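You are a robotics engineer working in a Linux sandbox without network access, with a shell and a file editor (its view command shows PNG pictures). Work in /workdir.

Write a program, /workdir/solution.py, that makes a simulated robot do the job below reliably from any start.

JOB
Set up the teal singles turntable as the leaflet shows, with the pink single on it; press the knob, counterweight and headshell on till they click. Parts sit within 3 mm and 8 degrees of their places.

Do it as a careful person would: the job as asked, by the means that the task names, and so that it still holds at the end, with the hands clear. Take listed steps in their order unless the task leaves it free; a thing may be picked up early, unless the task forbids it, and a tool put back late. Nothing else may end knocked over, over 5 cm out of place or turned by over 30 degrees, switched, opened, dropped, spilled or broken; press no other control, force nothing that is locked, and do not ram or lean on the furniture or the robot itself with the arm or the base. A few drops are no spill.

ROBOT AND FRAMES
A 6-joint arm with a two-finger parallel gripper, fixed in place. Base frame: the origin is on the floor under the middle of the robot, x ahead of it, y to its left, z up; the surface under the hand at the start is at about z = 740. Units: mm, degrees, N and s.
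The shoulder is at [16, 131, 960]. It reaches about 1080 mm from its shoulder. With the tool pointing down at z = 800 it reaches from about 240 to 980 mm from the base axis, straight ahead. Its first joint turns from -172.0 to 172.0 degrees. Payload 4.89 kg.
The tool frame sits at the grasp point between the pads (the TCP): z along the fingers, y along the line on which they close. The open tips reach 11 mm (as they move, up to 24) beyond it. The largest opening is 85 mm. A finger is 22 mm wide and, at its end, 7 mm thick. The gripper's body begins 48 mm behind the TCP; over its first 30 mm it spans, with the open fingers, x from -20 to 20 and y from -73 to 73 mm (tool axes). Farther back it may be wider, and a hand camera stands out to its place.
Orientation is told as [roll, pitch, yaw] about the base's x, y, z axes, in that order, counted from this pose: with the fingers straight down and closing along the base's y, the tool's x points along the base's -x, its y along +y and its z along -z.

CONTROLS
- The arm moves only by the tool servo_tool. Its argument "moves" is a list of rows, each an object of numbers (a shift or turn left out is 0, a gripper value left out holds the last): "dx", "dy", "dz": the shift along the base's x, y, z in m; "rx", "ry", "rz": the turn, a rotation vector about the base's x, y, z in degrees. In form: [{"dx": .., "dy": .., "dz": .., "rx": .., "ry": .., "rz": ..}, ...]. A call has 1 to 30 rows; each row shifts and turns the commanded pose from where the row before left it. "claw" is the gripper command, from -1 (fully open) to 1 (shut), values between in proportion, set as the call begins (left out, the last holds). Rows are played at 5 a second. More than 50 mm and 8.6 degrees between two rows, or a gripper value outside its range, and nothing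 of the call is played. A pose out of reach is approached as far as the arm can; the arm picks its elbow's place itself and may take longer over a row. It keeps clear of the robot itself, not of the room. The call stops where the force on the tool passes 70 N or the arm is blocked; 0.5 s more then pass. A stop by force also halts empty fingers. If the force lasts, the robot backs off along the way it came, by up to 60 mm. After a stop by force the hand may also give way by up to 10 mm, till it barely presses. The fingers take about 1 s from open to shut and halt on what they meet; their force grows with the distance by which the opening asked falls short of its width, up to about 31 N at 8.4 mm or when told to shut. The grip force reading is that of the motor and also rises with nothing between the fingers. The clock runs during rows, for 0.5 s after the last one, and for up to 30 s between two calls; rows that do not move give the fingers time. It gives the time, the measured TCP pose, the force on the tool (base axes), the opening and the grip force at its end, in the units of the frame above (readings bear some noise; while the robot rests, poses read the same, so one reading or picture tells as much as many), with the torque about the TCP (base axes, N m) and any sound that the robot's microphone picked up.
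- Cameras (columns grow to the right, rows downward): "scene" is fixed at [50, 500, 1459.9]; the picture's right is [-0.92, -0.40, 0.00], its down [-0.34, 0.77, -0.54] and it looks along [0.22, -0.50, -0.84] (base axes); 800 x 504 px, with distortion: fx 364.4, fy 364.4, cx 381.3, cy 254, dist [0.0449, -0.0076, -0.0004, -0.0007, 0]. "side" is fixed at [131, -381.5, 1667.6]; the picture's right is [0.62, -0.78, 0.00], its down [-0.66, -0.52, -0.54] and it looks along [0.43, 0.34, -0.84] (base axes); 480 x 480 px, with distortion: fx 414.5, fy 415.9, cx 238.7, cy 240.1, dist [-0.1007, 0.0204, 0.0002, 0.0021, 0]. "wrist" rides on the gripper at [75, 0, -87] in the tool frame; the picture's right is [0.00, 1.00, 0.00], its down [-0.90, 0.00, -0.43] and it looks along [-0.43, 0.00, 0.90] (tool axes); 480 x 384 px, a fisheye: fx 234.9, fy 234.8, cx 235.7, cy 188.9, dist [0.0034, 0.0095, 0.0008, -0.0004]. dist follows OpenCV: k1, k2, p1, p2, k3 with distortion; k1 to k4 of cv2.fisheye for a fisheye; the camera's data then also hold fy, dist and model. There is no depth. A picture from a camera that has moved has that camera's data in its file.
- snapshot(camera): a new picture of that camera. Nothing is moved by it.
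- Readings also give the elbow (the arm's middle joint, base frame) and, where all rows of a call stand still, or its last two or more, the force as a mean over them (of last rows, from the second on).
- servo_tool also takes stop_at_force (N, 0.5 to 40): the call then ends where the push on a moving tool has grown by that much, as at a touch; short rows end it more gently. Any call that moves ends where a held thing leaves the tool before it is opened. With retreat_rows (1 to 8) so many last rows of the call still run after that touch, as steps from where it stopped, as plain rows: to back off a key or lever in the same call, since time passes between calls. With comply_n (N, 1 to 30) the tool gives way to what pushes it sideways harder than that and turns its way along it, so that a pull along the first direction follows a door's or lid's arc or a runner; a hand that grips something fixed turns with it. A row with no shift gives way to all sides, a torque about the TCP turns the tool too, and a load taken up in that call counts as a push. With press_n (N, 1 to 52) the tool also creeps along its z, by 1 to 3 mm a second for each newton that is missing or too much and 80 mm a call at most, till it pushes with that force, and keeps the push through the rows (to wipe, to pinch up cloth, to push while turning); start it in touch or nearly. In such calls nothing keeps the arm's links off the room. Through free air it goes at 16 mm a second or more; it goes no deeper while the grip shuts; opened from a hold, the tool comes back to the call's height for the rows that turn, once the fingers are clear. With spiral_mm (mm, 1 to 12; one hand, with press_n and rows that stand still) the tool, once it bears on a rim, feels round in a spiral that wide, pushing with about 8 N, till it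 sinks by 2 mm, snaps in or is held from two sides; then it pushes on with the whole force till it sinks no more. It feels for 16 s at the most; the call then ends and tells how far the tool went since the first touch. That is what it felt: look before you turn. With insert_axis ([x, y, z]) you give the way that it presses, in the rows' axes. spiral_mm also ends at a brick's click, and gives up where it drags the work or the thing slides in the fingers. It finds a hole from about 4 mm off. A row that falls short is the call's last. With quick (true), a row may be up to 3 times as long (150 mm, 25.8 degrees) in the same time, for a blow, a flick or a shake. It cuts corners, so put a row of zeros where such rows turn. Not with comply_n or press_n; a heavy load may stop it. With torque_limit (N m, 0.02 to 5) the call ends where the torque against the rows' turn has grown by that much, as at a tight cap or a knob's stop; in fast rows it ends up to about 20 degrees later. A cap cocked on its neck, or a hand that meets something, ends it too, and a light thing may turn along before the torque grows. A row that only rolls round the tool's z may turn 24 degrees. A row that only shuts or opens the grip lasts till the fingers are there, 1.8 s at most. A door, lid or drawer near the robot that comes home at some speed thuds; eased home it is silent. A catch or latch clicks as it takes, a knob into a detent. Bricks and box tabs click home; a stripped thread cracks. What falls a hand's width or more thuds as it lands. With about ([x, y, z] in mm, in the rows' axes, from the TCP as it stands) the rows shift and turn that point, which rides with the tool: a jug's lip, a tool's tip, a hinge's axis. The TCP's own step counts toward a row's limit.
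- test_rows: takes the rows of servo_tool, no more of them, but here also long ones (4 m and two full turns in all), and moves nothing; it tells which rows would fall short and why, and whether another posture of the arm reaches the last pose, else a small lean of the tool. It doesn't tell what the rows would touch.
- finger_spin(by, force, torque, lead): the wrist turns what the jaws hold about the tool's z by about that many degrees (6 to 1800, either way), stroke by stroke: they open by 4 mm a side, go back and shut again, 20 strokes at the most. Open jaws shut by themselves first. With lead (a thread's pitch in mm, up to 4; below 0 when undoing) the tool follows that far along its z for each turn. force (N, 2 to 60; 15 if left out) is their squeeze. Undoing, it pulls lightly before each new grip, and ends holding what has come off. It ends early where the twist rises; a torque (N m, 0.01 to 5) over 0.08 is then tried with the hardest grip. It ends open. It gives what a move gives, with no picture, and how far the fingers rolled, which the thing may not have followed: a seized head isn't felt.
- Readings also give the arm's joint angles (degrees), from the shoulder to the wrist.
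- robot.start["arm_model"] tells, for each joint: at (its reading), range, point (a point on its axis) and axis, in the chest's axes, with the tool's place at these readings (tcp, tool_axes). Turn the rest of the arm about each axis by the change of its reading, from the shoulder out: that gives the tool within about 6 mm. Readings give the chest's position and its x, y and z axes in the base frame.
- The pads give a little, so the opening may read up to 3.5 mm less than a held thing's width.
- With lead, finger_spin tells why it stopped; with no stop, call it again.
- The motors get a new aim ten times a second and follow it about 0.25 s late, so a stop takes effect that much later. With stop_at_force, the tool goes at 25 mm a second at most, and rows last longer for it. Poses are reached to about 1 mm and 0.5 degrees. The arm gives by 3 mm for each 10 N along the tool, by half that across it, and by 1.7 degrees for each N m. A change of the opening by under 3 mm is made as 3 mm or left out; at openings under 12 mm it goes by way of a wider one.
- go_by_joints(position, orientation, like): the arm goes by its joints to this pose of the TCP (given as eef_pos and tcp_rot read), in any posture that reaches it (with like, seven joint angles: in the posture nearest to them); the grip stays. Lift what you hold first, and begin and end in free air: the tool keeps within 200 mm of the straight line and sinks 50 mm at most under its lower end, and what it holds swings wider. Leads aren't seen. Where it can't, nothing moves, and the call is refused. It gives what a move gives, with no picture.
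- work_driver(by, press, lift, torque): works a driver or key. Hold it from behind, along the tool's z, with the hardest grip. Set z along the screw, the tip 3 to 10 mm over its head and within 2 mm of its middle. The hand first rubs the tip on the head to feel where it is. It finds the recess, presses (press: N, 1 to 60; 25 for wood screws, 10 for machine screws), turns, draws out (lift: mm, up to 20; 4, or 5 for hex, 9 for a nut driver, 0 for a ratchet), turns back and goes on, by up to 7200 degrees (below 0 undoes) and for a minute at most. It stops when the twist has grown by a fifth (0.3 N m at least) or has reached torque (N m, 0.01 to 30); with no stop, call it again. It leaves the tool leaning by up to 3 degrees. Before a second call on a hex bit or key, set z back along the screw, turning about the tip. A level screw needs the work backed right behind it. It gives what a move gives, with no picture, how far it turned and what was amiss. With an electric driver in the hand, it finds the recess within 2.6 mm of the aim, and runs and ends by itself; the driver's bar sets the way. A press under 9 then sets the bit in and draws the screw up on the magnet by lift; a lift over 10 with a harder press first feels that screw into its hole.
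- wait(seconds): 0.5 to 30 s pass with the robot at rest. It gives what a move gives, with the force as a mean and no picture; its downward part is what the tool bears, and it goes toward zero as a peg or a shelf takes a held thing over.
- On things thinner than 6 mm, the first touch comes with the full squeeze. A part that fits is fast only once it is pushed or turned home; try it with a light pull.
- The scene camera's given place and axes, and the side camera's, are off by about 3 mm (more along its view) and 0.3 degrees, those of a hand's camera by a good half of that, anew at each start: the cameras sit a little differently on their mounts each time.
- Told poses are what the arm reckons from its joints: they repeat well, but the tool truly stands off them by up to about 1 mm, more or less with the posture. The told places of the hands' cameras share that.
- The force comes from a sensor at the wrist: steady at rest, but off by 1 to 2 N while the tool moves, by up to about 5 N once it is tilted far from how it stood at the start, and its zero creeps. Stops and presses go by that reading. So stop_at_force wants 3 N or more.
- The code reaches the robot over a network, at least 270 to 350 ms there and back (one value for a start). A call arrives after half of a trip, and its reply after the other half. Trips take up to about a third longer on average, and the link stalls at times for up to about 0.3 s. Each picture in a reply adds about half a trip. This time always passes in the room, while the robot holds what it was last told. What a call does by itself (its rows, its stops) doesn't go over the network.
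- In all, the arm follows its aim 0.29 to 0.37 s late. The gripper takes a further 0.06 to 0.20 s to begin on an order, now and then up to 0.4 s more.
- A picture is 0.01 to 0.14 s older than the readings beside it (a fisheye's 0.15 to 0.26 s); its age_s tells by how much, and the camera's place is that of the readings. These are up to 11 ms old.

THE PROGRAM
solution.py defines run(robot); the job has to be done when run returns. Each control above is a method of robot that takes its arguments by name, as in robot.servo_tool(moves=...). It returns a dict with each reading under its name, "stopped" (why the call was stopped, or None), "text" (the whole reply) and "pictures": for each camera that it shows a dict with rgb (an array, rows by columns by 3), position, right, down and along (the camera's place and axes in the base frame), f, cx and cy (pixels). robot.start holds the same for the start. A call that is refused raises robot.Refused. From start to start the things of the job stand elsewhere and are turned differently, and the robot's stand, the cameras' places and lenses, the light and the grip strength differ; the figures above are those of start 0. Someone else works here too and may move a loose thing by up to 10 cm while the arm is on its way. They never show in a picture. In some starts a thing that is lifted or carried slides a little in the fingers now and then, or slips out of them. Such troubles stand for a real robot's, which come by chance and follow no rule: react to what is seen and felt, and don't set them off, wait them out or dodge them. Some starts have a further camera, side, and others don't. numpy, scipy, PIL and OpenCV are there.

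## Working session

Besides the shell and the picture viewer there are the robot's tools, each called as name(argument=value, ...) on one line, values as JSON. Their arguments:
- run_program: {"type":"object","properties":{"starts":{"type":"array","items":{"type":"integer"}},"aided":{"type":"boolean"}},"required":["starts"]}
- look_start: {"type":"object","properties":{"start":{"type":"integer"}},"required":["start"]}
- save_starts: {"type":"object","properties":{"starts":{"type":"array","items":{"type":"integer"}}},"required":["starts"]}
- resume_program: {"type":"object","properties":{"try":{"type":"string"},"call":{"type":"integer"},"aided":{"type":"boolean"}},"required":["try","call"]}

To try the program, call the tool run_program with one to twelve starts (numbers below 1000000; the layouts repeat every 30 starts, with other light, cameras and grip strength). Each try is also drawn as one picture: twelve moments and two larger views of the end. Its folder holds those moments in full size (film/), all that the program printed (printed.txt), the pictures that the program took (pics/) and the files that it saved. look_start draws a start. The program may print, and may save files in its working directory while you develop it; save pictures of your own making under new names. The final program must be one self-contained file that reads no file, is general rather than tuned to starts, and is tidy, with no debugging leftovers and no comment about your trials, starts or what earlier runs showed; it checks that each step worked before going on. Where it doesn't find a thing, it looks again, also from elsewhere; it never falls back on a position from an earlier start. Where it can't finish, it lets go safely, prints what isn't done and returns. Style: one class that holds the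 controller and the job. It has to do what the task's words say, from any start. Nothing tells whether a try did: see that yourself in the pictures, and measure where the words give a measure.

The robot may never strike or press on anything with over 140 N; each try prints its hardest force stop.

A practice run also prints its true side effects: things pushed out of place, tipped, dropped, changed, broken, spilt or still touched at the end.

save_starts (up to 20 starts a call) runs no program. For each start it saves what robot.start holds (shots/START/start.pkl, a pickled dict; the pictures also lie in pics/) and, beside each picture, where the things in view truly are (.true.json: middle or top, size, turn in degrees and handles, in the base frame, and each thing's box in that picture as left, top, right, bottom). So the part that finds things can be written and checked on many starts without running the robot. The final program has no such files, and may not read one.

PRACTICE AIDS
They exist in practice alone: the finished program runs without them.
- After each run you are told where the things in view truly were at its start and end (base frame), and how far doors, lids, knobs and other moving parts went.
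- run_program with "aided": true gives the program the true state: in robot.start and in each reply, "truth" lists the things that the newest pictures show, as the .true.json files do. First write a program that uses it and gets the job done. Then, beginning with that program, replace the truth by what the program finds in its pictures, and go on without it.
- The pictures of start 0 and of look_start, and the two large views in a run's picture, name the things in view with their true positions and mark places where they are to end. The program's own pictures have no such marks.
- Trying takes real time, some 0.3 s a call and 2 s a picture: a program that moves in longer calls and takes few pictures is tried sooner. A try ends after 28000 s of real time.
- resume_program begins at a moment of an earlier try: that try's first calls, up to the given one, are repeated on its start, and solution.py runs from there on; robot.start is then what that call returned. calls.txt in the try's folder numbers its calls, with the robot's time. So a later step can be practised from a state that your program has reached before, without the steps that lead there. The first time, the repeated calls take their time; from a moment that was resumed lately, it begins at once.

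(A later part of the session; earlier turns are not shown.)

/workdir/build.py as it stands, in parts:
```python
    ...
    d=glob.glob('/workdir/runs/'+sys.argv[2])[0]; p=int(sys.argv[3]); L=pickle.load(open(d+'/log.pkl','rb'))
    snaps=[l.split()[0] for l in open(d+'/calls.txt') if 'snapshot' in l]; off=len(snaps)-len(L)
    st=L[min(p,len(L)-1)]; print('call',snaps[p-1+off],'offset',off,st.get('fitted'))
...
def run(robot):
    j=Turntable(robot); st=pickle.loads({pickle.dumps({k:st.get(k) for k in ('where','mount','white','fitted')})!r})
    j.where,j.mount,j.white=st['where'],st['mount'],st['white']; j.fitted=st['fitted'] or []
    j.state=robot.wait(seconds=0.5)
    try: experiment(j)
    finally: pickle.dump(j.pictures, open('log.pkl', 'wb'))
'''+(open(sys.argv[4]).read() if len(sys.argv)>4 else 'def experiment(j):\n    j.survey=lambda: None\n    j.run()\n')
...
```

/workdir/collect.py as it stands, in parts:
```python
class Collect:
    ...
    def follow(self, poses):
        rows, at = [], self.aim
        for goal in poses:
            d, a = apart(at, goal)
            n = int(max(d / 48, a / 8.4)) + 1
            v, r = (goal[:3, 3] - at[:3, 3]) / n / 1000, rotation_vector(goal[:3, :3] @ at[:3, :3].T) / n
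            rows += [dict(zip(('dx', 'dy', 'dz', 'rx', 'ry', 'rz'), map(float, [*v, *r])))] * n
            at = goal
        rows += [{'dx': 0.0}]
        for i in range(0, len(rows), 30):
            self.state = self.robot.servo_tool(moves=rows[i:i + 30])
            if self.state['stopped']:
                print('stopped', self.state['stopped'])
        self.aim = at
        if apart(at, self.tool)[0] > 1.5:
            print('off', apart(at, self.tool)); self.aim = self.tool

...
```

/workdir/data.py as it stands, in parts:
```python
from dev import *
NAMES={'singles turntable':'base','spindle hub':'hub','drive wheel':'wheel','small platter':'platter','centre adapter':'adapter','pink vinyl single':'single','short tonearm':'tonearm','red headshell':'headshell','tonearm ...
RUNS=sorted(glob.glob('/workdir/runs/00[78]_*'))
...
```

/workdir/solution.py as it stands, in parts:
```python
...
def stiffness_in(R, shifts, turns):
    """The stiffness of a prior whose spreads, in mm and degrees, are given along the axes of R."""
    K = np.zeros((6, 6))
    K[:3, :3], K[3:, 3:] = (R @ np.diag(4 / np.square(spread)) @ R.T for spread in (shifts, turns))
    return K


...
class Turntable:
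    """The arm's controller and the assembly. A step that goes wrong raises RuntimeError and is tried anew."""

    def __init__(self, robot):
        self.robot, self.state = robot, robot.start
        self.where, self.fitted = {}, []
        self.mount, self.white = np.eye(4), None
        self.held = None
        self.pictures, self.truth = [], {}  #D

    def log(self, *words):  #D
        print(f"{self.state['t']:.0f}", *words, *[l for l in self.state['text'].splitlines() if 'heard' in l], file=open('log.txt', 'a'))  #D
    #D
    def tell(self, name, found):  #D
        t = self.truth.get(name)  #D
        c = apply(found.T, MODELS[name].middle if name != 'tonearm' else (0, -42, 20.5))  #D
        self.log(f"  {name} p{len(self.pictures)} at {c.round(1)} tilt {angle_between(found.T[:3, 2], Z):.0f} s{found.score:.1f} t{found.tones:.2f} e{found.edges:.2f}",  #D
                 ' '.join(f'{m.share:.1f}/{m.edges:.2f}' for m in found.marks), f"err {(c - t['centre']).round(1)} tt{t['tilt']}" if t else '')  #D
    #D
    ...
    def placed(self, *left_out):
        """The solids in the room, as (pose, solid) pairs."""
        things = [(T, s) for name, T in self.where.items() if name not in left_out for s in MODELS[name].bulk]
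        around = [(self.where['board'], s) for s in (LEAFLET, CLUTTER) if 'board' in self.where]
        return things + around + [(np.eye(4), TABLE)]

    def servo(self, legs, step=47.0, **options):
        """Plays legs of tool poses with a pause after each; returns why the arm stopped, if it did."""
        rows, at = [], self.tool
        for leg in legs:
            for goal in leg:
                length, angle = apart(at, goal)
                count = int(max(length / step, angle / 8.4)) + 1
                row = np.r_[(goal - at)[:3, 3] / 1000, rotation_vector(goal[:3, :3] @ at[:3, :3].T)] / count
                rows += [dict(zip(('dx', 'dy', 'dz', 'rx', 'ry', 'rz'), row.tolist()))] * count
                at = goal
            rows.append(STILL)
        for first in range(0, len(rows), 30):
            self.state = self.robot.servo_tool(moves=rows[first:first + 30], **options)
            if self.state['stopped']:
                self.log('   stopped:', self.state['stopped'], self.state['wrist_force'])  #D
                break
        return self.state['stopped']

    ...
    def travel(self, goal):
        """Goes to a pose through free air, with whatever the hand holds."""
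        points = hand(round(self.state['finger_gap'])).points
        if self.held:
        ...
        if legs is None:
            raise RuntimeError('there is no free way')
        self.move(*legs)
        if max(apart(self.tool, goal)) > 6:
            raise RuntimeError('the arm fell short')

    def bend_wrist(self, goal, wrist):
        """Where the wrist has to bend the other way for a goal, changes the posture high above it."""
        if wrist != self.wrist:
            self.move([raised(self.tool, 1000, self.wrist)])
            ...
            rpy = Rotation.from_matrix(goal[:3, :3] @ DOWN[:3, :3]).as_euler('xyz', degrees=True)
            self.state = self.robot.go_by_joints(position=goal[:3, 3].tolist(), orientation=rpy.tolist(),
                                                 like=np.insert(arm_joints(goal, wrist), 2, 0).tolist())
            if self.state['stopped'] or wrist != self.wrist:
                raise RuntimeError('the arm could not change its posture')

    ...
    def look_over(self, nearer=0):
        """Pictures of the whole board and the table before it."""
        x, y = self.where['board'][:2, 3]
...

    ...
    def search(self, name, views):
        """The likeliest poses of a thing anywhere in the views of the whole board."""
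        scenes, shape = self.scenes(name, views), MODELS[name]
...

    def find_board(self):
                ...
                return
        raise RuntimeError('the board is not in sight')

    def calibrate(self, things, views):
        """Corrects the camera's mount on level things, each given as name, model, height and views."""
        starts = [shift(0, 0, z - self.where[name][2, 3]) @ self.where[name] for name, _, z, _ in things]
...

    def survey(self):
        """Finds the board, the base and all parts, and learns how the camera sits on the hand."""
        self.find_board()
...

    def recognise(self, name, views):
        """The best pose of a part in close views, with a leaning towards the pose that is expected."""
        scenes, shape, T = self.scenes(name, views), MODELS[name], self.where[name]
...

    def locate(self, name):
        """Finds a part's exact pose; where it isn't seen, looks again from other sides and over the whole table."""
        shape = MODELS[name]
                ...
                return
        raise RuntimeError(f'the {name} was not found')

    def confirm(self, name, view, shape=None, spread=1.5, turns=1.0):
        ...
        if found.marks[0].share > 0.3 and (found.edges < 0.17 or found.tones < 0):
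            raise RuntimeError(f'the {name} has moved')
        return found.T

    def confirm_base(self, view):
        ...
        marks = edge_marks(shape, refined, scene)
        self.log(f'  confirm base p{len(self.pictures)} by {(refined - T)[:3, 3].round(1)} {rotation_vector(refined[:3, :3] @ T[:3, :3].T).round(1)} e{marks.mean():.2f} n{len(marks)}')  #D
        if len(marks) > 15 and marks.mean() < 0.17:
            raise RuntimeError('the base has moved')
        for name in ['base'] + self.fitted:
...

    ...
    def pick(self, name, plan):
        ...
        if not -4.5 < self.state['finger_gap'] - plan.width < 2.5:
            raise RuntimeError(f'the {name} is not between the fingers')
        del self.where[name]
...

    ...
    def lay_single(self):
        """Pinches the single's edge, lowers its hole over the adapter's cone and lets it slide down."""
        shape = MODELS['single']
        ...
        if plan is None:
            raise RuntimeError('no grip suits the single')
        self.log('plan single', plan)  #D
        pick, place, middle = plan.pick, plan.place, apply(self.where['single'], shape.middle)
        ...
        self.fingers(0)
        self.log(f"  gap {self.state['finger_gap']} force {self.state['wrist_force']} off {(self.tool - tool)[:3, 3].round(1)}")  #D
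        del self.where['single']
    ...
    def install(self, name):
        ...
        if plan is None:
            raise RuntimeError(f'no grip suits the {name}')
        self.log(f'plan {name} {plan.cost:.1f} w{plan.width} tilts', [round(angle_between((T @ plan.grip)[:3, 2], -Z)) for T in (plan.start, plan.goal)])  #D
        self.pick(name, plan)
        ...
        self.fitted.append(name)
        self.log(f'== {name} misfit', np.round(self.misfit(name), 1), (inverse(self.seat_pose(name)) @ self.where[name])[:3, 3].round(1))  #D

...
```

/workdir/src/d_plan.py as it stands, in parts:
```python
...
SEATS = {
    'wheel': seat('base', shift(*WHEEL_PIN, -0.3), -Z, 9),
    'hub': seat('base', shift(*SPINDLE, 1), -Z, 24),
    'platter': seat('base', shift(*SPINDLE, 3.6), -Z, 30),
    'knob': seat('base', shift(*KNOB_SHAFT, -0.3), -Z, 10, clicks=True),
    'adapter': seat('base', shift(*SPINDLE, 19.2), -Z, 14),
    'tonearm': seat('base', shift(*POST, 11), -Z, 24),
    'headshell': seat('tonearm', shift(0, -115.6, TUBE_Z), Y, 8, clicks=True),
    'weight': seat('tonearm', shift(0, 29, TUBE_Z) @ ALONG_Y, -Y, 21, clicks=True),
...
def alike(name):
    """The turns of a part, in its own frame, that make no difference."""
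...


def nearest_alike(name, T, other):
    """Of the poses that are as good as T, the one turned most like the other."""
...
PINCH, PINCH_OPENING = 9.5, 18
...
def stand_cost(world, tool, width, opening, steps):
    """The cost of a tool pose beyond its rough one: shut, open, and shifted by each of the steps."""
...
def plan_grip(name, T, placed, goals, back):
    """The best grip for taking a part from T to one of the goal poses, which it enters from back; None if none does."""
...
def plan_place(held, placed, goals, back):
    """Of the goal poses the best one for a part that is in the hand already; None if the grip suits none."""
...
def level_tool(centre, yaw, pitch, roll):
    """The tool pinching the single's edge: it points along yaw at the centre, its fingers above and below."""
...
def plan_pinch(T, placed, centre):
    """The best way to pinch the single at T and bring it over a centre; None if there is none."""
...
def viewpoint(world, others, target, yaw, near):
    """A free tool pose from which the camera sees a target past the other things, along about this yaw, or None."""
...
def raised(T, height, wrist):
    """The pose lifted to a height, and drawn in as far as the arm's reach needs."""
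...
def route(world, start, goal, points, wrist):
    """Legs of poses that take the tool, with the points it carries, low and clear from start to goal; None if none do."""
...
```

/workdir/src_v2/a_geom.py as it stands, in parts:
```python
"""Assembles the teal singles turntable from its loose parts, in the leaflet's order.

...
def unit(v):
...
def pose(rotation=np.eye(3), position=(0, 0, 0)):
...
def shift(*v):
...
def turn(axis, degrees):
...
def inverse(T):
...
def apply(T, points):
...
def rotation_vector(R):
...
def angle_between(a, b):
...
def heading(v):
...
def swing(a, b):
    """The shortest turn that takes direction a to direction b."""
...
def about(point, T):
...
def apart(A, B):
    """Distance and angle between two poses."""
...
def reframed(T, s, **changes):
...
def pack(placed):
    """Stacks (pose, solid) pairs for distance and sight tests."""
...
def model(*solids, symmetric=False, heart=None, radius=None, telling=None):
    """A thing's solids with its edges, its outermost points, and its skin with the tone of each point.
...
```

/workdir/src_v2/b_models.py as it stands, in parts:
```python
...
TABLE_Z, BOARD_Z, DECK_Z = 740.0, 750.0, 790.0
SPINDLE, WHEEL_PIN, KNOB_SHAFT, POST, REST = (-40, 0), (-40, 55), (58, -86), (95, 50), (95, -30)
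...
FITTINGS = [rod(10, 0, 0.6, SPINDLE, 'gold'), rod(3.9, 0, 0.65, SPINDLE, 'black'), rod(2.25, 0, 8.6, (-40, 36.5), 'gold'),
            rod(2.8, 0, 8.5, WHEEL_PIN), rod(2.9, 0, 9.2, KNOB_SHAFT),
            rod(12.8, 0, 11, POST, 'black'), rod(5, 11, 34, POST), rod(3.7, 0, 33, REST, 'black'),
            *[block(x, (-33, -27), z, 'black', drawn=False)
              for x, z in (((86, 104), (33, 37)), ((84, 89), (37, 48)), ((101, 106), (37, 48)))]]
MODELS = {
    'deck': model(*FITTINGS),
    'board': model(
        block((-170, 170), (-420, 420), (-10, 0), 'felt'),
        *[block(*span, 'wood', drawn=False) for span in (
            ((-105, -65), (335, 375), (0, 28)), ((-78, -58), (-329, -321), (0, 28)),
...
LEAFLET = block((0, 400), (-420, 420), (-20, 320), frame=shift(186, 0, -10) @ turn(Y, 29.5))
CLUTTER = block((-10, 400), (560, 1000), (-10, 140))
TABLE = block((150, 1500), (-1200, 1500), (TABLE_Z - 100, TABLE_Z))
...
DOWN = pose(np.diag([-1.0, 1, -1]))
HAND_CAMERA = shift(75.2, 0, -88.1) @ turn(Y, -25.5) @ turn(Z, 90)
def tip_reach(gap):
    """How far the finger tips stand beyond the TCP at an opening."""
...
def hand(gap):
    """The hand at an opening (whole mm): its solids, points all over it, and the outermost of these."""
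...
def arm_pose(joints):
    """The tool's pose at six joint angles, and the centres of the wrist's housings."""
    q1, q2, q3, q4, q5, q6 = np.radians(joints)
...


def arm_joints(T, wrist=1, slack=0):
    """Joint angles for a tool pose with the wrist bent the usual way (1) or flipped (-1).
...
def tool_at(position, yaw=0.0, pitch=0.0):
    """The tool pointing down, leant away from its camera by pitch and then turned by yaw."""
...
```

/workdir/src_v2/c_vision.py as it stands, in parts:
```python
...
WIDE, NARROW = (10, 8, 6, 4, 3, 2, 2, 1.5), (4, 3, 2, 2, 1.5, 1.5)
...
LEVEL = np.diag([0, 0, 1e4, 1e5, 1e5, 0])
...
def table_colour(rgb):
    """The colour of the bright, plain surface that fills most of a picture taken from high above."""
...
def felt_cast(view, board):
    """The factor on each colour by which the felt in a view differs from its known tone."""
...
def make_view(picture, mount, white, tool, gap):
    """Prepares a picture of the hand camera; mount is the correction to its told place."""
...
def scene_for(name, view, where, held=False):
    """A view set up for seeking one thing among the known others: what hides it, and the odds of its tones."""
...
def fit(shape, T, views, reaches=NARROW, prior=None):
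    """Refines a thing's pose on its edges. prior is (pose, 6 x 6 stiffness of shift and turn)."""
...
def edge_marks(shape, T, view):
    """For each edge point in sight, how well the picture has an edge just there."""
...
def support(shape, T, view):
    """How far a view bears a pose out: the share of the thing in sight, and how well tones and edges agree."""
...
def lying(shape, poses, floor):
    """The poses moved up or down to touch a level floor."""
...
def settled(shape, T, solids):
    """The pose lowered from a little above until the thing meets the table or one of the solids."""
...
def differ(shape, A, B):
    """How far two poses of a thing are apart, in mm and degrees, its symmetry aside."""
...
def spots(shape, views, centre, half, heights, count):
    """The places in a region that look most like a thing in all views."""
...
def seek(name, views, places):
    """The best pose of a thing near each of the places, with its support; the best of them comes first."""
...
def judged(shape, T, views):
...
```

```bash
cd /workdir && cat > src/e_job.py <<'E'


# ---------------------------------------------------------------- the job

HEIGHTS = [748, 758, 770, 783, 797, 815]
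STILL = {'dx': 0.0}
OPEN = 85


def stiffness_in(R, shifts, turns):
    """The stiffness of a prior whose spreads, in mm and degrees, are given along the axes of R."""
    K = np.zeros((6, 6))
    K[:3, :3], K[3:, 3:] = (R @ np.diag(4 / np.square(spread)) @ R.T for spread in (shifts, turns))
    return K


def convincing(found):
    """Whether several views show a thing and all agree on it."""
    return (found.edges > 0.24 and found.edges + max(found.tones, 0) / 2 > 0.33
            and sum(m.share > 0.25 for m in found.marks) > 1 and all(m.edges > 0.17 for m in found.marks if m.share > 0.5))


class Turntable:
    """The arm's controller and the assembly. A step that goes wrong raises RuntimeError and is tried anew."""

    def __init__(self, robot):
        self.robot, self.state = robot, robot.start
        self.where, self.fitted = {}, []
        self.mount, self.white = np.eye(4), None
        self.held, self.snapped = None, False
        self.pictures, self.truth = [], {}  #D

    def log(self, *words):  #D
        print(f"{self.state['t']:.0f}", *words, file=open('log.txt', 'a'))  #D
    #D
    def tell(self, name, found):  #D
        t = self.truth.get(name)  #D
        c = apply(found.T, MODELS[name].middle if name != 'tonearm' else (0, -42, 20.5))  #D
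        self.log(f"  {name} p{len(self.pictures)} at {c.round(1)} tilt {angle_between(found.T[:3, 2], Z):.0f} s{found.score:.1f} t{found.tones:.2f} e{found.edges:.2f}",  #D
                 ' '.join(f'{m.share:.1f}/{m.edges:.2f}' for m in found.marks), f"err {(c - t['centre']).round(1)} tt{t['tilt']}" if t else '')  #D
    #D
    # ------------------------------------------------------------ moving

    @property
    def tool(self):
        R = Rotation.from_euler('xyz', self.state['tcp_rot'], degrees=True).as_matrix()
        return pose(R @ DOWN[:3, :3], self.state['eef_pos'])

    @property
    def wrist(self):
        return 1 if self.state['joint angles'][5] > 0 else -1

    def call(self, control, **arguments):
        """Runs one of the robot's controls, keeps its readings, and notices a click or a part that is lost."""
        try:
            self.state = getattr(self.robot, control)(**arguments)
        except self.robot.Refused as refusal:
            raise RuntimeError(f'{control} was refused: {refusal}') from refusal
        for words in self.state['text'].splitlines():  #D
            if 'heard' in words or self.state['stopped'] and 'changed by as much' not in words and 'stopped' in words: self.log('   ', words[:150], self.state['finger_gap'])  #D
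        for t in self.state.get('truth', []):  #D
            self.truth[next((n for n in ('base', *SEATS)[::-1] if n in t['name'].replace('singles turntable', 'base').replace('tonearm counter', '')), t['name'])] = t  #D
        self.snapped |= 'heard: snap' in self.state['text']
        if self.held and self.state['finger_gap'] < 1:
            name = self.forget_hold()
            self.where[name] = settled(MODELS[name], self.where[name], pack(self.placed(name)))
            raise RuntimeError(f'the {name} slipped out of the fingers')

    def placed(self, *left_out):
        """The solids in the room, as (pose, solid) pairs."""
        things = [(T, s) for name, T in self.where.items() if name not in left_out for s in MODELS[name].bulk]
        around = [(self.where['board'], s) for s in (LEAFLET, CLUTTER) if 'board' in self.where]
        return things + around + [(np.eye(4), TABLE)]

    def servo(self, legs, step=47.0, **options):
        """Plays legs of tool poses with a pause after each; returns why the arm stopped, if it did."""
        rows, at = [], self.tool
        for leg in legs:
            for goal in leg:
                length, angle = apart(at, goal)
                count = int(max(length / step, angle / 8.4)) + 1
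                row = np.r_[(goal - at)[:3, 3] / 1000, rotation_vector(goal[:3, :3] @ at[:3, :3].T)] / count
                rows += [dict(zip(('dx', 'dy', 'dz', 'rx', 'ry', 'rz'), row.tolist()))] * count
                at = goal
            rows.append(STILL)
        for first in range(0, len(rows), 30):
            self.call('servo_tool', moves=rows[first:first + 30], **options)
            if self.state['stopped']:
                break
        return self.state['stopped']

    def move(self, *legs, **options):
        stopped = self.servo(legs, **options)
        if stopped:
            raise RuntimeError(f'the arm {stopped}')

    def feel(self, goal, force=6):
        """Creeps towards a pose; returns whether a touch ended that."""
        return bool(self.servo([[goal]], step=1.3, stop_at_force=force))

    def press(self, way, force, **options):
        self.call('servo_tool', moves=[STILL] * 3, press_n=force, insert_axis=way.tolist(), **options)

    def settle(self, goal):
        for _ in range(3):
            if max(apart(self.tool, goal)) > 0.4:
                self.move([goal])

    def rise(self, by):
        self.move([raised(self.tool, self.tool[2, 3] + by, self.wrist)], step=15)

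    def travel(self, goal):
        """Goes to a pose through free air, with whatever the hand holds."""
        points = hand(round(self.state['finger_gap'])).points
        if self.held:
            points = np.vstack([points, apply(self.held.T, MODELS[self.held.name].hull)])
        legs = route(pack(self.placed()), self.tool, goal, points, self.wrist)
        if legs is None:
            raise RuntimeError('there is no free way')
        self.move(*legs)
        if max(apart(self.tool, goal)) > 6:
            raise RuntimeError('the arm fell short')

    def bend_wrist(self, goal, wrist):
        """Where the wrist has to bend the other way for a goal, changes the posture high above it."""
        if wrist != self.wrist:
            self.move([raised(self.tool, 1000, self.wrist)])
            goal = raised(goal, 1030, wrist)
            rpy = Rotation.from_matrix(goal[:3, :3] @ DOWN[:3, :3]).as_euler('xyz', degrees=True)
            self.call('go_by_joints', position=goal[:3, 3].tolist(), orientation=rpy.tolist(),
                      like=np.insert(arm_joints(goal, wrist), 2, 0).tolist())
            if self.state['stopped'] or wrist != self.wrist:
                raise RuntimeError('the arm could not change its posture')

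    def fingers(self, opening):
        self.call('servo_tool', moves=[STILL], claw=float(np.clip(1 - 2 * opening / OPEN, -1, 1)))

    # ------------------------------------------------------------ looking

    def picture(self):
        self.call('snapshot', camera='wrist')
        self.pictures.append(dict(tool=self.tool, gap=self.state['finger_gap'], where=dict(self.where), mount=self.mount, white=self.white, fitted=list(self.fitted), held=self.held and (self.held.name, self.held.T), hold=self.held and dict(vars(self.held)), truth=dict(self.truth)))  #D
        return self.state['pictures']['wrist']

    def look(self):
        return make_view(self.picture(), self.mount, self.white, self.tool, self.state['finger_gap'])

    def look_from(self, poses):
        views = []
        for T in sorted(poses, key=lambda T: T[1, 3] * np.sign(np.mean(poses, 0)[1, 3] - self.tool[1, 3])):
            self.bend_wrist(T, 1)
            self.travel(T)
            views.append(self.look())
        return views

    def look_around(self, name, target, yaws, near):
        world, others = pack(self.placed()), pack(self.placed(name))
        poses = [viewpoint(world, others, target, heading(target) + yaw, near) for yaw in yaws]
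        return self.look_from([T for T in poses if T is not None])

    def look_over(self, nearer=0):
        """Pictures of the whole board and the table before it."""
        x, y = self.where['board'][:2, 3]
        camera = apply(tool_at((0, 0, 0), 0, 5), HAND_CAMERA[:3, 3])
        return self.look_from([tool_at((max(x - 220 - nearer, 400), y + along, 1060) - camera, 0, 5)
                               for along in (-480, -240, 0, 240, 480)])

    def scenes(self, name, views):
        return [scene_for(name, view, self.where) for view in views]

    def note(self, name, T):
        """Takes down a thing's new pose. What is fitted on it goes along, and the counterweight keeps its ends."""
        if name == 'weight':
            before = self.where[name][:3, 2] if name in self.where else -self.where['board'][:3, 1]
            T = T @ turn(X, 180) if T[:3, 2] @ before < 0 else T
        for part in self.fitted:
            if SEATS[part].host == name:
                self.note(part, T @ inverse(self.where[name]) @ self.where[part])
        self.where[name] = T

    def search(self, name, views):
        """The likeliest poses of a thing anywhere in the views of the whole board."""
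        scenes, shape = self.scenes(name, views), MODELS[name]
        places = spots(shape, scenes, self.where['board'][:2, 3] - (60, 0), (290, 590),
                       [DECK_Z] if name == 'base' else HEIGHTS, 4 if shape.radius < 50 else 1)
        finds = seek(name, scenes, places)
        self.tell(name, finds[0])  #D
        return [found.T for found in finds]

    def find_board(self):
        for x, y in ((610, 0), (560, 150), (560, -150)):
            self.travel(tool_at((x, y, 1150), 0, 15))
            picture = self.picture()
            self.white = table_colour(picture['rgb'])
            view = make_view(picture, self.mount, self.white, self.tool, self.state['finger_gap'])
            found = find_board(view)
            self.tell('board', found)  #D
            if found.edges > 0.22 and found.tones > -0.2:
                self.where['board'] = found.T
                self.white = self.white * felt_cast(view, found.T)
                return
        raise RuntimeError('the board is not in sight')

    def calibrate(self, things, views):
        """Corrects the camera's mount on level things, each given as name, model, height and views."""
        starts = [shift(0, 0, z - self.where[name][2, 3]) @ self.where[name] for name, _, z, _ in things]
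        starts = [about(T[:3, 3], swing(T[:3, 2], Z)) @ T for T in starts]
        self.mount, poses = calibrate([(MODELS[shape], T, self.scenes(name, seen))
                                       for (name, shape, _, seen), T in zip(things, starts)], self.mount)
        self.where.update((thing[0], T) for thing, T in zip(things, poses))
        for view in views:
            view.T = view.told @ self.mount
        self.log('mount', self.mount[:3, 3].round(2), rotation_vector(self.mount[:3, :3]).round(2))  #D

    def fit_level(self, name, views):
        T = self.where[name]
        self.note(name, fit(MODELS[name], T, self.scenes(name, views), WIDE, (T, LEVEL)))

    def look_at_base(self):
        return self.look_around('base', apply(self.where['base'], (30, 10, 5)), (-90, -30, 30, 90), 190)

    def survey(self):
        """Finds the board, the base and all parts, and learns how the camera sits on the hand."""
        self.where, self.mount = {}, np.eye(4)
        self.find_board()
        wide = self.look_over()
        for name in ('base', 'single', 'platter'):
            self.note(name, self.search(name, wide)[0])
        large = [('single', 'single', 795.0), ('platter', 'platter', BOARD_Z)]
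        large = [thing for thing in large if abs(self.where[thing[0]][2, 3] - thing[2]) < 7]
        self.calibrate([(*thing, wide) for thing in [('board', 'board', BOARD_Z), ('base', 'base', DECK_Z)] + large], wide)
        for name in ('adapter', 'hub', 'tonearm', 'wheel', 'headshell', 'knob', 'weight'):
            self.note(name, self.search(name, wide)[0])
        close = self.look_at_base()
        self.fit_level('base', close)
        self.calibrate([('base', 'deck', DECK_Z, close)] + [(*thing, wide + close) for thing in large], wide + close)
        self.fit_level('board', wide)
        self.confirm_base(close)

    def survey_again(self):
        """Brings the poses of the base and of the loose parts up to date."""
        wide = self.look_over()
        for name in ['base'] + [part for part in SEATS if part not in self.fitted]:
            scenes, shape, T = self.scenes(name, wide), MODELS[name], self.where[name]
            if judged(shape, fit(shape, T, scenes, prior=(T, stiffness_in(np.eye(3), (1, 1, 1), (1, 1, 1)))), scenes).edges < 0.22:
                self.note(name, self.search(name, wide)[0])
        close = self.look_at_base()
        self.fit_level('base', close)
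        self.confirm_base(close)

    def recognise(self, name, views):
        """The best pose of a part in close views, with a leaning towards the pose that is expected."""
        if self.sits(name):
            self.confirm_base(views)
        scenes, shape, T = self.scenes(name, views), MODELS[name], self.where[name]
        expected = judged(shape, fit(shape, T, scenes, WIDE[2:]), scenes)
        if convincing(expected) and self.sits(name, expected.T):
            return expected
        places = spots(shape, scenes, apply(T, shape.heart)[:2], (120, 120), HEIGHTS + [830], 3 if shape.radius < 50 else 1)
        best = seek(name, scenes, places)[0]
        return expected if expected.score > best.score - 0.03 else best

    def guesses(self, name):
        """Where a part may be: its last known pose, then what new looks over the whole table suggest."""
        yield self.where[name]
        for nearer in (0, 80):
            yield from self.search(name, self.look_over(nearer))[:3]

    def locate(self, name):
        """Finds a part's exact pose; where it isn't seen, looks again from other sides and over the whole table."""
        shape = MODELS[name]
        for guess in self.guesses(name):
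            self.note(name, guess)
            for aside in (0, 25, -25):
                target = apply(self.where[name], shape.middle)
                views = self.look_around(name, target, np.array([-65, 0, 65]) + aside, 135 + shape.size / 4)
                if not views:
                    continue
                found = self.recognise(name, views)
                self.tell(name, found)  #D
                if found.edges < 0.17:
                    break
                self.note(name, found.T)
                if convincing(found) and np.linalg.norm(apply(found.T, shape.middle) - target) < 35:
                    return
        raise RuntimeError(f'the {name} was not found')

    def refit(self, name, views, shifts=(1.5, 1.5, 0.2), turns=(0.1, 0.1, 1)):
        """A thing's pose refined within about these spreads, with its support."""
        scenes, T = self.scenes(name, views), self.where[name]
        found = judged(MODELS[name], fit(MODELS[name], T, scenes, NARROW, (T, stiffness_in(np.eye(3), shifts, turns))), scenes)
        self.log(f'  refit {name} p{len(self.pictures)} by {(found.T - T)[:3, 3].round(1)} {rotation_vector(found.T[:3, :3] @ T[:3, :3].T).round(1)} t{found.tones:.2f} e{found.edges:.2f} sh{found.marks[0].share:.2f}')  #D
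        return found

    def confirm(self, name):
        """Checks that a part is still where it was seen; returns the small shift by which it lies off."""
        found, middle = self.refit(name, [self.look()]), MODELS[name].middle
        if found.marks[0].share > 0.3 and found.edges + min(found.tones, 0) / 4 < 0.17:
            raise RuntimeError(f'the {name} has moved')
        return shift(apply(found.T, middle) - apply(self.where[name], middle))

    def confirm_base(self, views):
        """Checks that the turntable is still where it was, and refines its pose."""
        T = self.where['base']
        parts = [reframed(inverse(T) @ self.where[name], s) for name in self.fitted for s in MODELS[name].solids]
        shape = model(reframed(np.eye(4), MODELS['base'].solids[0], drawn=False), *FITTINGS, *parts)
        loose = {name: P for name, P in self.where.items() if name not in self.fitted}
        scenes = [scene_for('base', view, loose) for view in views]
        refined = fit(shape, T, scenes, NARROW, (T, stiffness_in(np.eye(3), (1, 1, 0.2), (0.1, 0.1, 0.3))))
        marks = np.concatenate([np.zeros(0)] + [edge_marks(shape, refined, scene) for scene in scenes])
        self.log(f'  confirm base p{len(self.pictures)} by {(refined - T)[:3, 3].round(1)} {rotation_vector(refined[:3, :3] @ T[:3, :3].T).round(1)} e{marks.mean():.2f} n{len(marks)}')  #D
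        if len(marks) > 15 and marks.mean() < 0.25:
            raise RuntimeError('the base has moved')
        self.note('base', refined)

    def check_hold(self, view):
        """Sees how the held part sits between the fingers; returns whether it has slid."""
        name, tool = self.held.name, self.tool
        shape, scenes = MODELS[name], [scene_for(name, view, self.where, held=True)]

        def fitted(T, shifts, turns, reaches=NARROW):
            return judged(shape, fit(shape, T, scenes, reaches, (T, stiffness_in(tool[:3, :3], shifts, turns))), scenes)

        firm = fitted(tool @ self.held.T, (1.5, 0.4, 0.7), (0.6, 2, 0.6))
        pads = (0, 0, tip_reach(self.held.width) - 8)
        slides = [shift(x, 0, z) @ about(pads, turn(Y, lean)) for x, z, lean in product((-5, 0, 5), (-4, 0, 4, 8), (-12, 0, 12))]
        loose = max((fitted(tool @ slide @ self.held.T, (5, 0.4, 5), (0.6, 10, 0.6), (6, 4, 3, 2, 2, 1.5)) for slide in slides),
                    key=lambda found: found.score)
        for tag, found in (('hold', firm), ('loose', loose)):  #D
            H = inverse(tool) @ found.T  #D
            self.log(f'  {tag} {name} p{len(self.pictures)} by {(apply(H, shape.middle) - apply(self.held.T, shape.middle)).round(1)} {rotation_vector(H[:3, :3] @ self.held.T[:3, :3].T).round(1)} s{found.score:.2f} t{found.tones:.2f} e{found.edges:.2f} sh{found.marks[0].share:.2f}',  #D
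                     f"err {((apply(found.T, shape.middle if name != 'tonearm' else (0, -42, 20.5)) - self.truth[name]['centre']) @ tool[:3, :3]).round(1)} tt{self.truth[name]['tilt']}" if name in self.truth else '')  #D
        slid = loose.edges > firm.edges + 0.08 and loose.score > firm.score + 0.15
        self.held.T = inverse(tool) @ (loose if slid else firm).T
        return slid

    # ------------------------------------------------------------ handling

    def seat_pose(self, name):
        return self.where[SEATS[name].host] @ SEATS[name].T

    def way_out(self, name):
        """The step that takes a part from its seat to free air."""
        return -self.where[SEATS[name].host][:3, :3] @ SEATS[name].way * (SEATS[name].length + 18)

    def sits(self, name, T=None, within=(2.3, 5)):
        """Whether a part, where it is or else at T, is on its seat."""
        T = self.where[name] if T is None else T
        return all(np.less(differ(MODELS[name], T, nearest_alike(name, self.seat_pose(name), T)), within))

    def rests(self, name, T):
        return rests(name, T, self.where['board'], self.placed(name))

    def withdraw(self, opening):
        """Opens the fingers and draws them back."""
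        self.fingers(opening)
        self.move([self.tool @ shift(0, 0, -30)], step=15)
        self.rise(25)
        self.fingers(OPEN)

    def take_hold(self, name, T, width, release):
        """Shuts the fingers on a part that lies at T in the tool's frame, and checks that they have it."""
        self.fingers(0)
        self.log(f"  gap {self.state['finger_gap']} for {width} force {self.state['wrist_force']}")  #D
        if not max(width - 4.5, 1) < self.state['finger_gap'] < width + 3:
            raise RuntimeError(f'the {name} is not between the fingers')
        del self.where[name]
        self.held = SimpleNamespace(name=name, T=T, width=width, release=release)

    def forget_hold(self):
        held, self.held = self.held, None
        self.where[held.name] = self.tool @ held.T
        return held.name

    def let_go(self):
        opening = self.held.release
        self.forget_hold()
        self.withdraw(opening)

    def pick(self, name):
        """Takes a part with a grip that suits its seat, or else with one that can lay it down another way."""
        T, placed, out = self.where[name], self.placed(name), self.way_out(name)
        plan = plan_grip(name, T, placed, self.seat_pose(name) @ alike(name), out)
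        for goals in self.rests(name, T) if plan is None else ():
            plan = plan or plan_grip(name, T, placed, goals, 25 * Z)
        if plan is None:
            raise RuntimeError(f'no grip suits the {name}')
        self.log(f'plan {name} {plan.cost:.1f} w{plan.width} tilt', round(angle_between((plan.start @ plan.grip)[:3, 2], -Z)))  #D
        engaged = self.sits(name, within=(SEATS[name].length, 15))
        tool = plan.start @ plan.grip
        self.travel(tool @ shift(0, 0, -45))
        try:
            self.fingers(plan.opening)
            tool = self.confirm(name) @ tool
            self.move([tool @ shift(0, 0, -24)])
            self.move([tool], step=3, stop_at_force=8)
            self.settle(tool)
            self.take_hold(name, inverse(plan.grip), plan.width, plan.release)
        except RuntimeError:
            self.withdraw(plan.opening)
            raise
        if engaged:
            self.move([shift(out) @ self.tool], step=3, stop_at_force=12)
        self.rise(40)

    def put_down(self):
        """Lays the held part down at a free spot."""
        name = self.held.name
        for goals in self.rests(name, self.tool @ self.held.T):
            goal = plan_place(self.held, self.placed(), goals, 25 * Z)
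            if goal is not None:
                break
        else:
            goal = shift(apply(goals[0], MODELS[name].middle) - apply(self.tool @ self.held.T, MODELS[name].middle)) @ self.tool @ self.held.T
            goal = lying(MODELS[name], goal[None], apply(goals[0], MODELS[name].hull)[:, 2].min())[0]
        self.log('put down', name, goal[:3, 3].round())  #D
        tool = goal @ inverse(self.held.T)
        self.travel(shift(35 * Z) @ tool)
        self.feel(shift(-3 * Z) @ tool, 4)
        self.let_go()

    def present(self):
        """Brings the held part before its seat and checks both by eye; returns the pose that the part is to take."""
        name = self.held.name
        for _ in range(3):
            goal = plan_place(self.held, self.placed(), self.seat_pose(name) @ alike(name), self.way_out(name))
            if goal is None:
                return None
            self.travel(shift(self.way_out(name)) @ goal @ inverse(self.held.T))
            view = self.look()
            slid = self.check_hold(view)
            self.where[name] = self.tool @ self.held.T
            try:
                self.confirm_base([view])
                if SEATS[name].host != 'base':
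                    self.note(SEATS[name].host, self.refit(SEATS[name].host, [view]).T)
            finally:
                del self.where[name]
            if not slid:
                break
        return nearest_alike(name, self.seat_pose(name), goal)

    def insert(self, goal):
        """Pushes the held part onto its seat; returns whether it can be let go there, and else backs it off."""
        name, place, out = self.held.name, SEATS[self.held.name], self.way_out(self.held.name)
        home, way, upright = goal @ inverse(self.held.T), -unit(out), place.host == 'base'

        def entered():
            self.log(f"  short {(home - self.tool)[:3, 3] @ way:.1f} off {(self.tool - home)[:3, 3].round(1)}", self.state['wrist_force'])  #D
            return place.length - (home - self.tool)[:3, 3] @ way

        self.settle(shift(-(place.length + 4) * way) @ home)
        self.snapped = False
        self.feel(shift(1.5 * way) @ home)
        if entered() < 3 and not self.snapped:
            self.press(way, 8, spiral_mm=4)
            self.log('  spiral', [l for l in self.state['text'].splitlines() if 'spiral' in l or 'felt' in l or 'sank' in l])  #D
        for force in ((8, 12, 16, 20) if upright else (7, 9)) if place.clicks else ():
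            if not self.snapped and 3 < entered() < place.length + 3:
                self.press(way, force)
        if self.snapped or upright and entered() > 3:
            return True
        if name == 'weight' and entered() > place.length - 4:
            self.held.T = self.held.T @ turn(X, 180)
        self.move([shift(out) @ home], step=3, stop_at_force=8)
        return False

    def deliver(self):
        """Fits the held part; where that doesn't work with this grip, lays it down to be taken anew."""
        name = self.held.name
        for _ in range(3):
            goal = self.present()
            if goal is None:
                break
            if self.insert(goal):
                if SEATS[name].clicks and self.snapped:
                    self.fitted.append(name)
                self.held.T = inverse(self.tool) @ goal
                return self.let_go()
        self.put_down()

    def press_knob(self):
        """Presses the knob down on its shaft with the shut finger tips."""
        top = apply(self.seat_pose('knob'), (0, 0, 16 + tip_reach(0)))
        world = pack(self.placed('knob'))
        tool = min((tool_at(top, yaw) for yaw in range(-150, 180, 30)), key=lambda T: stand_cost(world, T, 0, 0, [25 * Z]))
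        self.travel(shift(25 * Z) @ tool)
        self.fingers(0)
        self.snapped = False
        self.feel(tool)
        for force in (12, 18, 24, 30):
            if not self.snapped:
                self.press(-Z, force)
        if self.snapped:
            self.fitted.append('knob')
        self.rise(35)
        self.fingers(OPEN)

    def lay_single(self, plan, centre):
        """Pinches the single's edge, lowers its hole over the adapter's cone and lets it slide down."""
        shape, pick, place = MODELS['single'], plan.pick, plan.place
        self.log('plan single', vars(pick), vars(place))  #D

        def drawn_back(tool):
            return shift(-30 * unit(tool[:3, 2] * (1, 1, 0))) @ tool

        middle = apply(self.where['single'], shape.middle)
        tool = level_tool(middle, pick.yaw, pick.pitch, pick.roll)
        before, lifted = drawn_back(tool), level_tool(middle + 30 * Z, pick.yaw, 0, pick.roll)
        self.fingers(PINCH_OPENING)
        self.bend_wrist(before, pick.wrist)
        self.travel(raised(before, before[2, 3] + 50, pick.wrist))
        self.confirm('single')
        try:
            self.move([before], step=15)
            self.settle(before)
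            self.move([tool], step=3, stop_at_force=6)
            self.settle(tool)
            self.take_hold('single', inverse(lifted) @ shift(middle + 30 * Z - shape.middle), 2, PINCH_OPENING)
        except RuntimeError:
            self.fingers(PINCH_OPENING)
            self.move([before], step=10)
            raise
        self.move([lifted], step=4)
        self.look()  #D
        tool = level_tool(centre, place.yaw, place.pitch, place.roll)
        above = shift((20 + 2.7 * place.pitch) * Z) @ tool
        self.bend_wrist(above, place.wrist)
        self.travel(above)
        self.look()  #D
        self.settle(above)
        self.servo([[tool]], step=2, stop_at_force=8)
        self.log(f"  gap {self.state['finger_gap']} force {self.state['wrist_force']} off {(self.tool - tool)[:3, 3].round(1)}")  #D
        self.forget_hold()
        self.where['single'] = self.seat_pose('single')
        self.fingers(PINCH_OPENING)
        self.move([drawn_back(self.tool)], step=10)
        self.rise(70)
        self.fingers(OPEN)

    def nudge_single(self):
        """Pushes the single's edge towards the spindle till its hole drops over the adapter."""
        T, seat = self.where['single'], self.seat_pose('single')
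        out = unit((T - seat)[:3, 3] * (1, 1, 0))
        reach = np.linalg.norm((T - seat)[:2, 3]) + 10
        world = pack(self.placed('single'))
        tools = [tool_at(seat[:3, 3] + (87.5 + half) * out + (tip_reach(0) - 8) * Z, heading(out) + yaw)
                 for yaw, half in ((0, 11), (90, 7.5), (180, 11), (270, 7.5))]
        costs = [stand_cost(world, tool, 0, 0, [reach * out, reach * out + 45 * Z]) for tool in tools]
        if min(costs) == np.inf:
            raise RuntimeError('there is no room beside the single')
        tool = tools[np.argmin(costs)]
        self.log('nudge', reach - 10, out.round(2))  #D
        self.fingers(0)
        self.travel(shift(reach * out + 45 * Z) @ tool)
        self.move([shift(reach * out) @ tool], step=3, stop_at_force=5)
        self.feel(tool, 4)
        self.move([shift(6 * out) @ self.tool])
        self.rise(60)
        self.fingers(OPEN)
        self.where['single'] = seat

    def handle_single(self):
        centre = apply(self.where['base'], (*SPINDLE, 30))
        if np.linalg.norm(self.where['single'][:3, 3] - centre) < 35:
            return self.nudge_single()
        plan = plan_pinch(self.where['single'], self.placed('single'), centre)
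        if plan is None:
            raise RuntimeError('no grip suits the single')
        self.lay_single(plan, centre)

    # ------------------------------------------------------------ the steps

    def inspect(self, name):
        """Looks at a part that has clicked home, and at what the push may have shifted."""
        shown = name if SEATS[name].host == 'base' else SEATS[name].host
        views = self.look_around(shown, apply(self.where[shown], MODELS[shown].middle), (-65, 0, 65), 175)
        self.confirm_base(views)
        self.note(shown, self.refit(shown, views, (1, 1, 1), (1, 1, 1)).T)
        self.refit(name, views, (1, 1, 1), (1, 1, 1))  #D
        if not self.sits(shown):
            raise RuntimeError(f'the {shown} is out of its place')

    def install(self, name):
        """Works on a part until it is seen in its place and, if it is one that clicks, was heard to."""
        for _ in range(5):
            if name in self.fitted:
                return self.inspect(name)
            self.locate(name)
            self.log(f'== {name}', (inverse(self.seat_pose(name)) @ self.where[name])[:3, 3].round(1), self.sits(name))  #D
            if self.sits(name) and not SEATS[name].clicks:
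                return self.fitted.append(name)
            if self.sits(name) and name == 'knob':
                self.press_knob()
            elif name == 'single':
                self.handle_single()
            else:
                self.pick(name)
                self.deliver()
        raise RuntimeError(f'the {name} does not go into its place')

    def free_hand(self):
        """Lays down what the hand holds, and lifts it clear and open."""
        self.call('wait', seconds=1.5)
        self.rise(50 if self.tool[2, 3] < 950 else 0)
        if self.held:
            self.put_down()
        self.fingers(OPEN)

    def persist(self, step, *arguments):
        """Tries a step until it works; after a setback the hand is freed and everything is looked at anew."""
        for attempt in range(6):
            try:
                if attempt:
                    self.free_hand()
                    if step != self.survey:
                        self.survey_again()
                return step(*arguments)
            except RuntimeError as error:
                trouble = str(error)
                self.log('!!', trouble[:150])  #D
        raise RuntimeError(trouble)

    def run(self):
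        try:
            self.persist(self.survey)
            for name in SEATS:
                self.persist(self.install, name)
        except RuntimeError as trouble:
            print(f'Not done: {", ".join(name for name in SEATS if name not in self.fitted)} ({trouble}).')
        finally:  #D
            import pickle  #D
            pickle.dump(self.pictures, open('log.pkl', 'wb'))  #D
        self.free_hand()


def run(robot):
    Turntable(robot).run()
E
python build.py && cat > lg.py <<'E'
"""lg.py RUNGLOB [all] -> notable log lines"""
import sys,glob,re
for d in sorted(glob.glob('/workdir/runs/'+sys.argv[1])):
    try: L=open(d+'/log.txt').read().splitlines()
    except Exception: print(d,'no log'); continue
    done=[l.split()[2] for l in L if ' == ' in l and l.endswith('True')]
    print('##',d.split('/')[-1],L[-1].split()[0],'s; last:',L[-1][:70])
    for l in L:
        if len(sys.argv)>2 or re.search(r'!!|spiral|put down|nudge|thud|stopped|slid|annulus',l): print('   ',l[:170])
E
```

```text
1721 lines
```

```bash
cd /workdir && ls lg.py && wc -l src/* solution.py && python build.py
```

```text
lg.py
   220 src/a_geom.py
   144 src/b_models.py
   424 src/c_vision.py
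   294 src/d_plan.py
   638 src/e_job.py
  1721 solution.py
  3441 total
1721 lines
```

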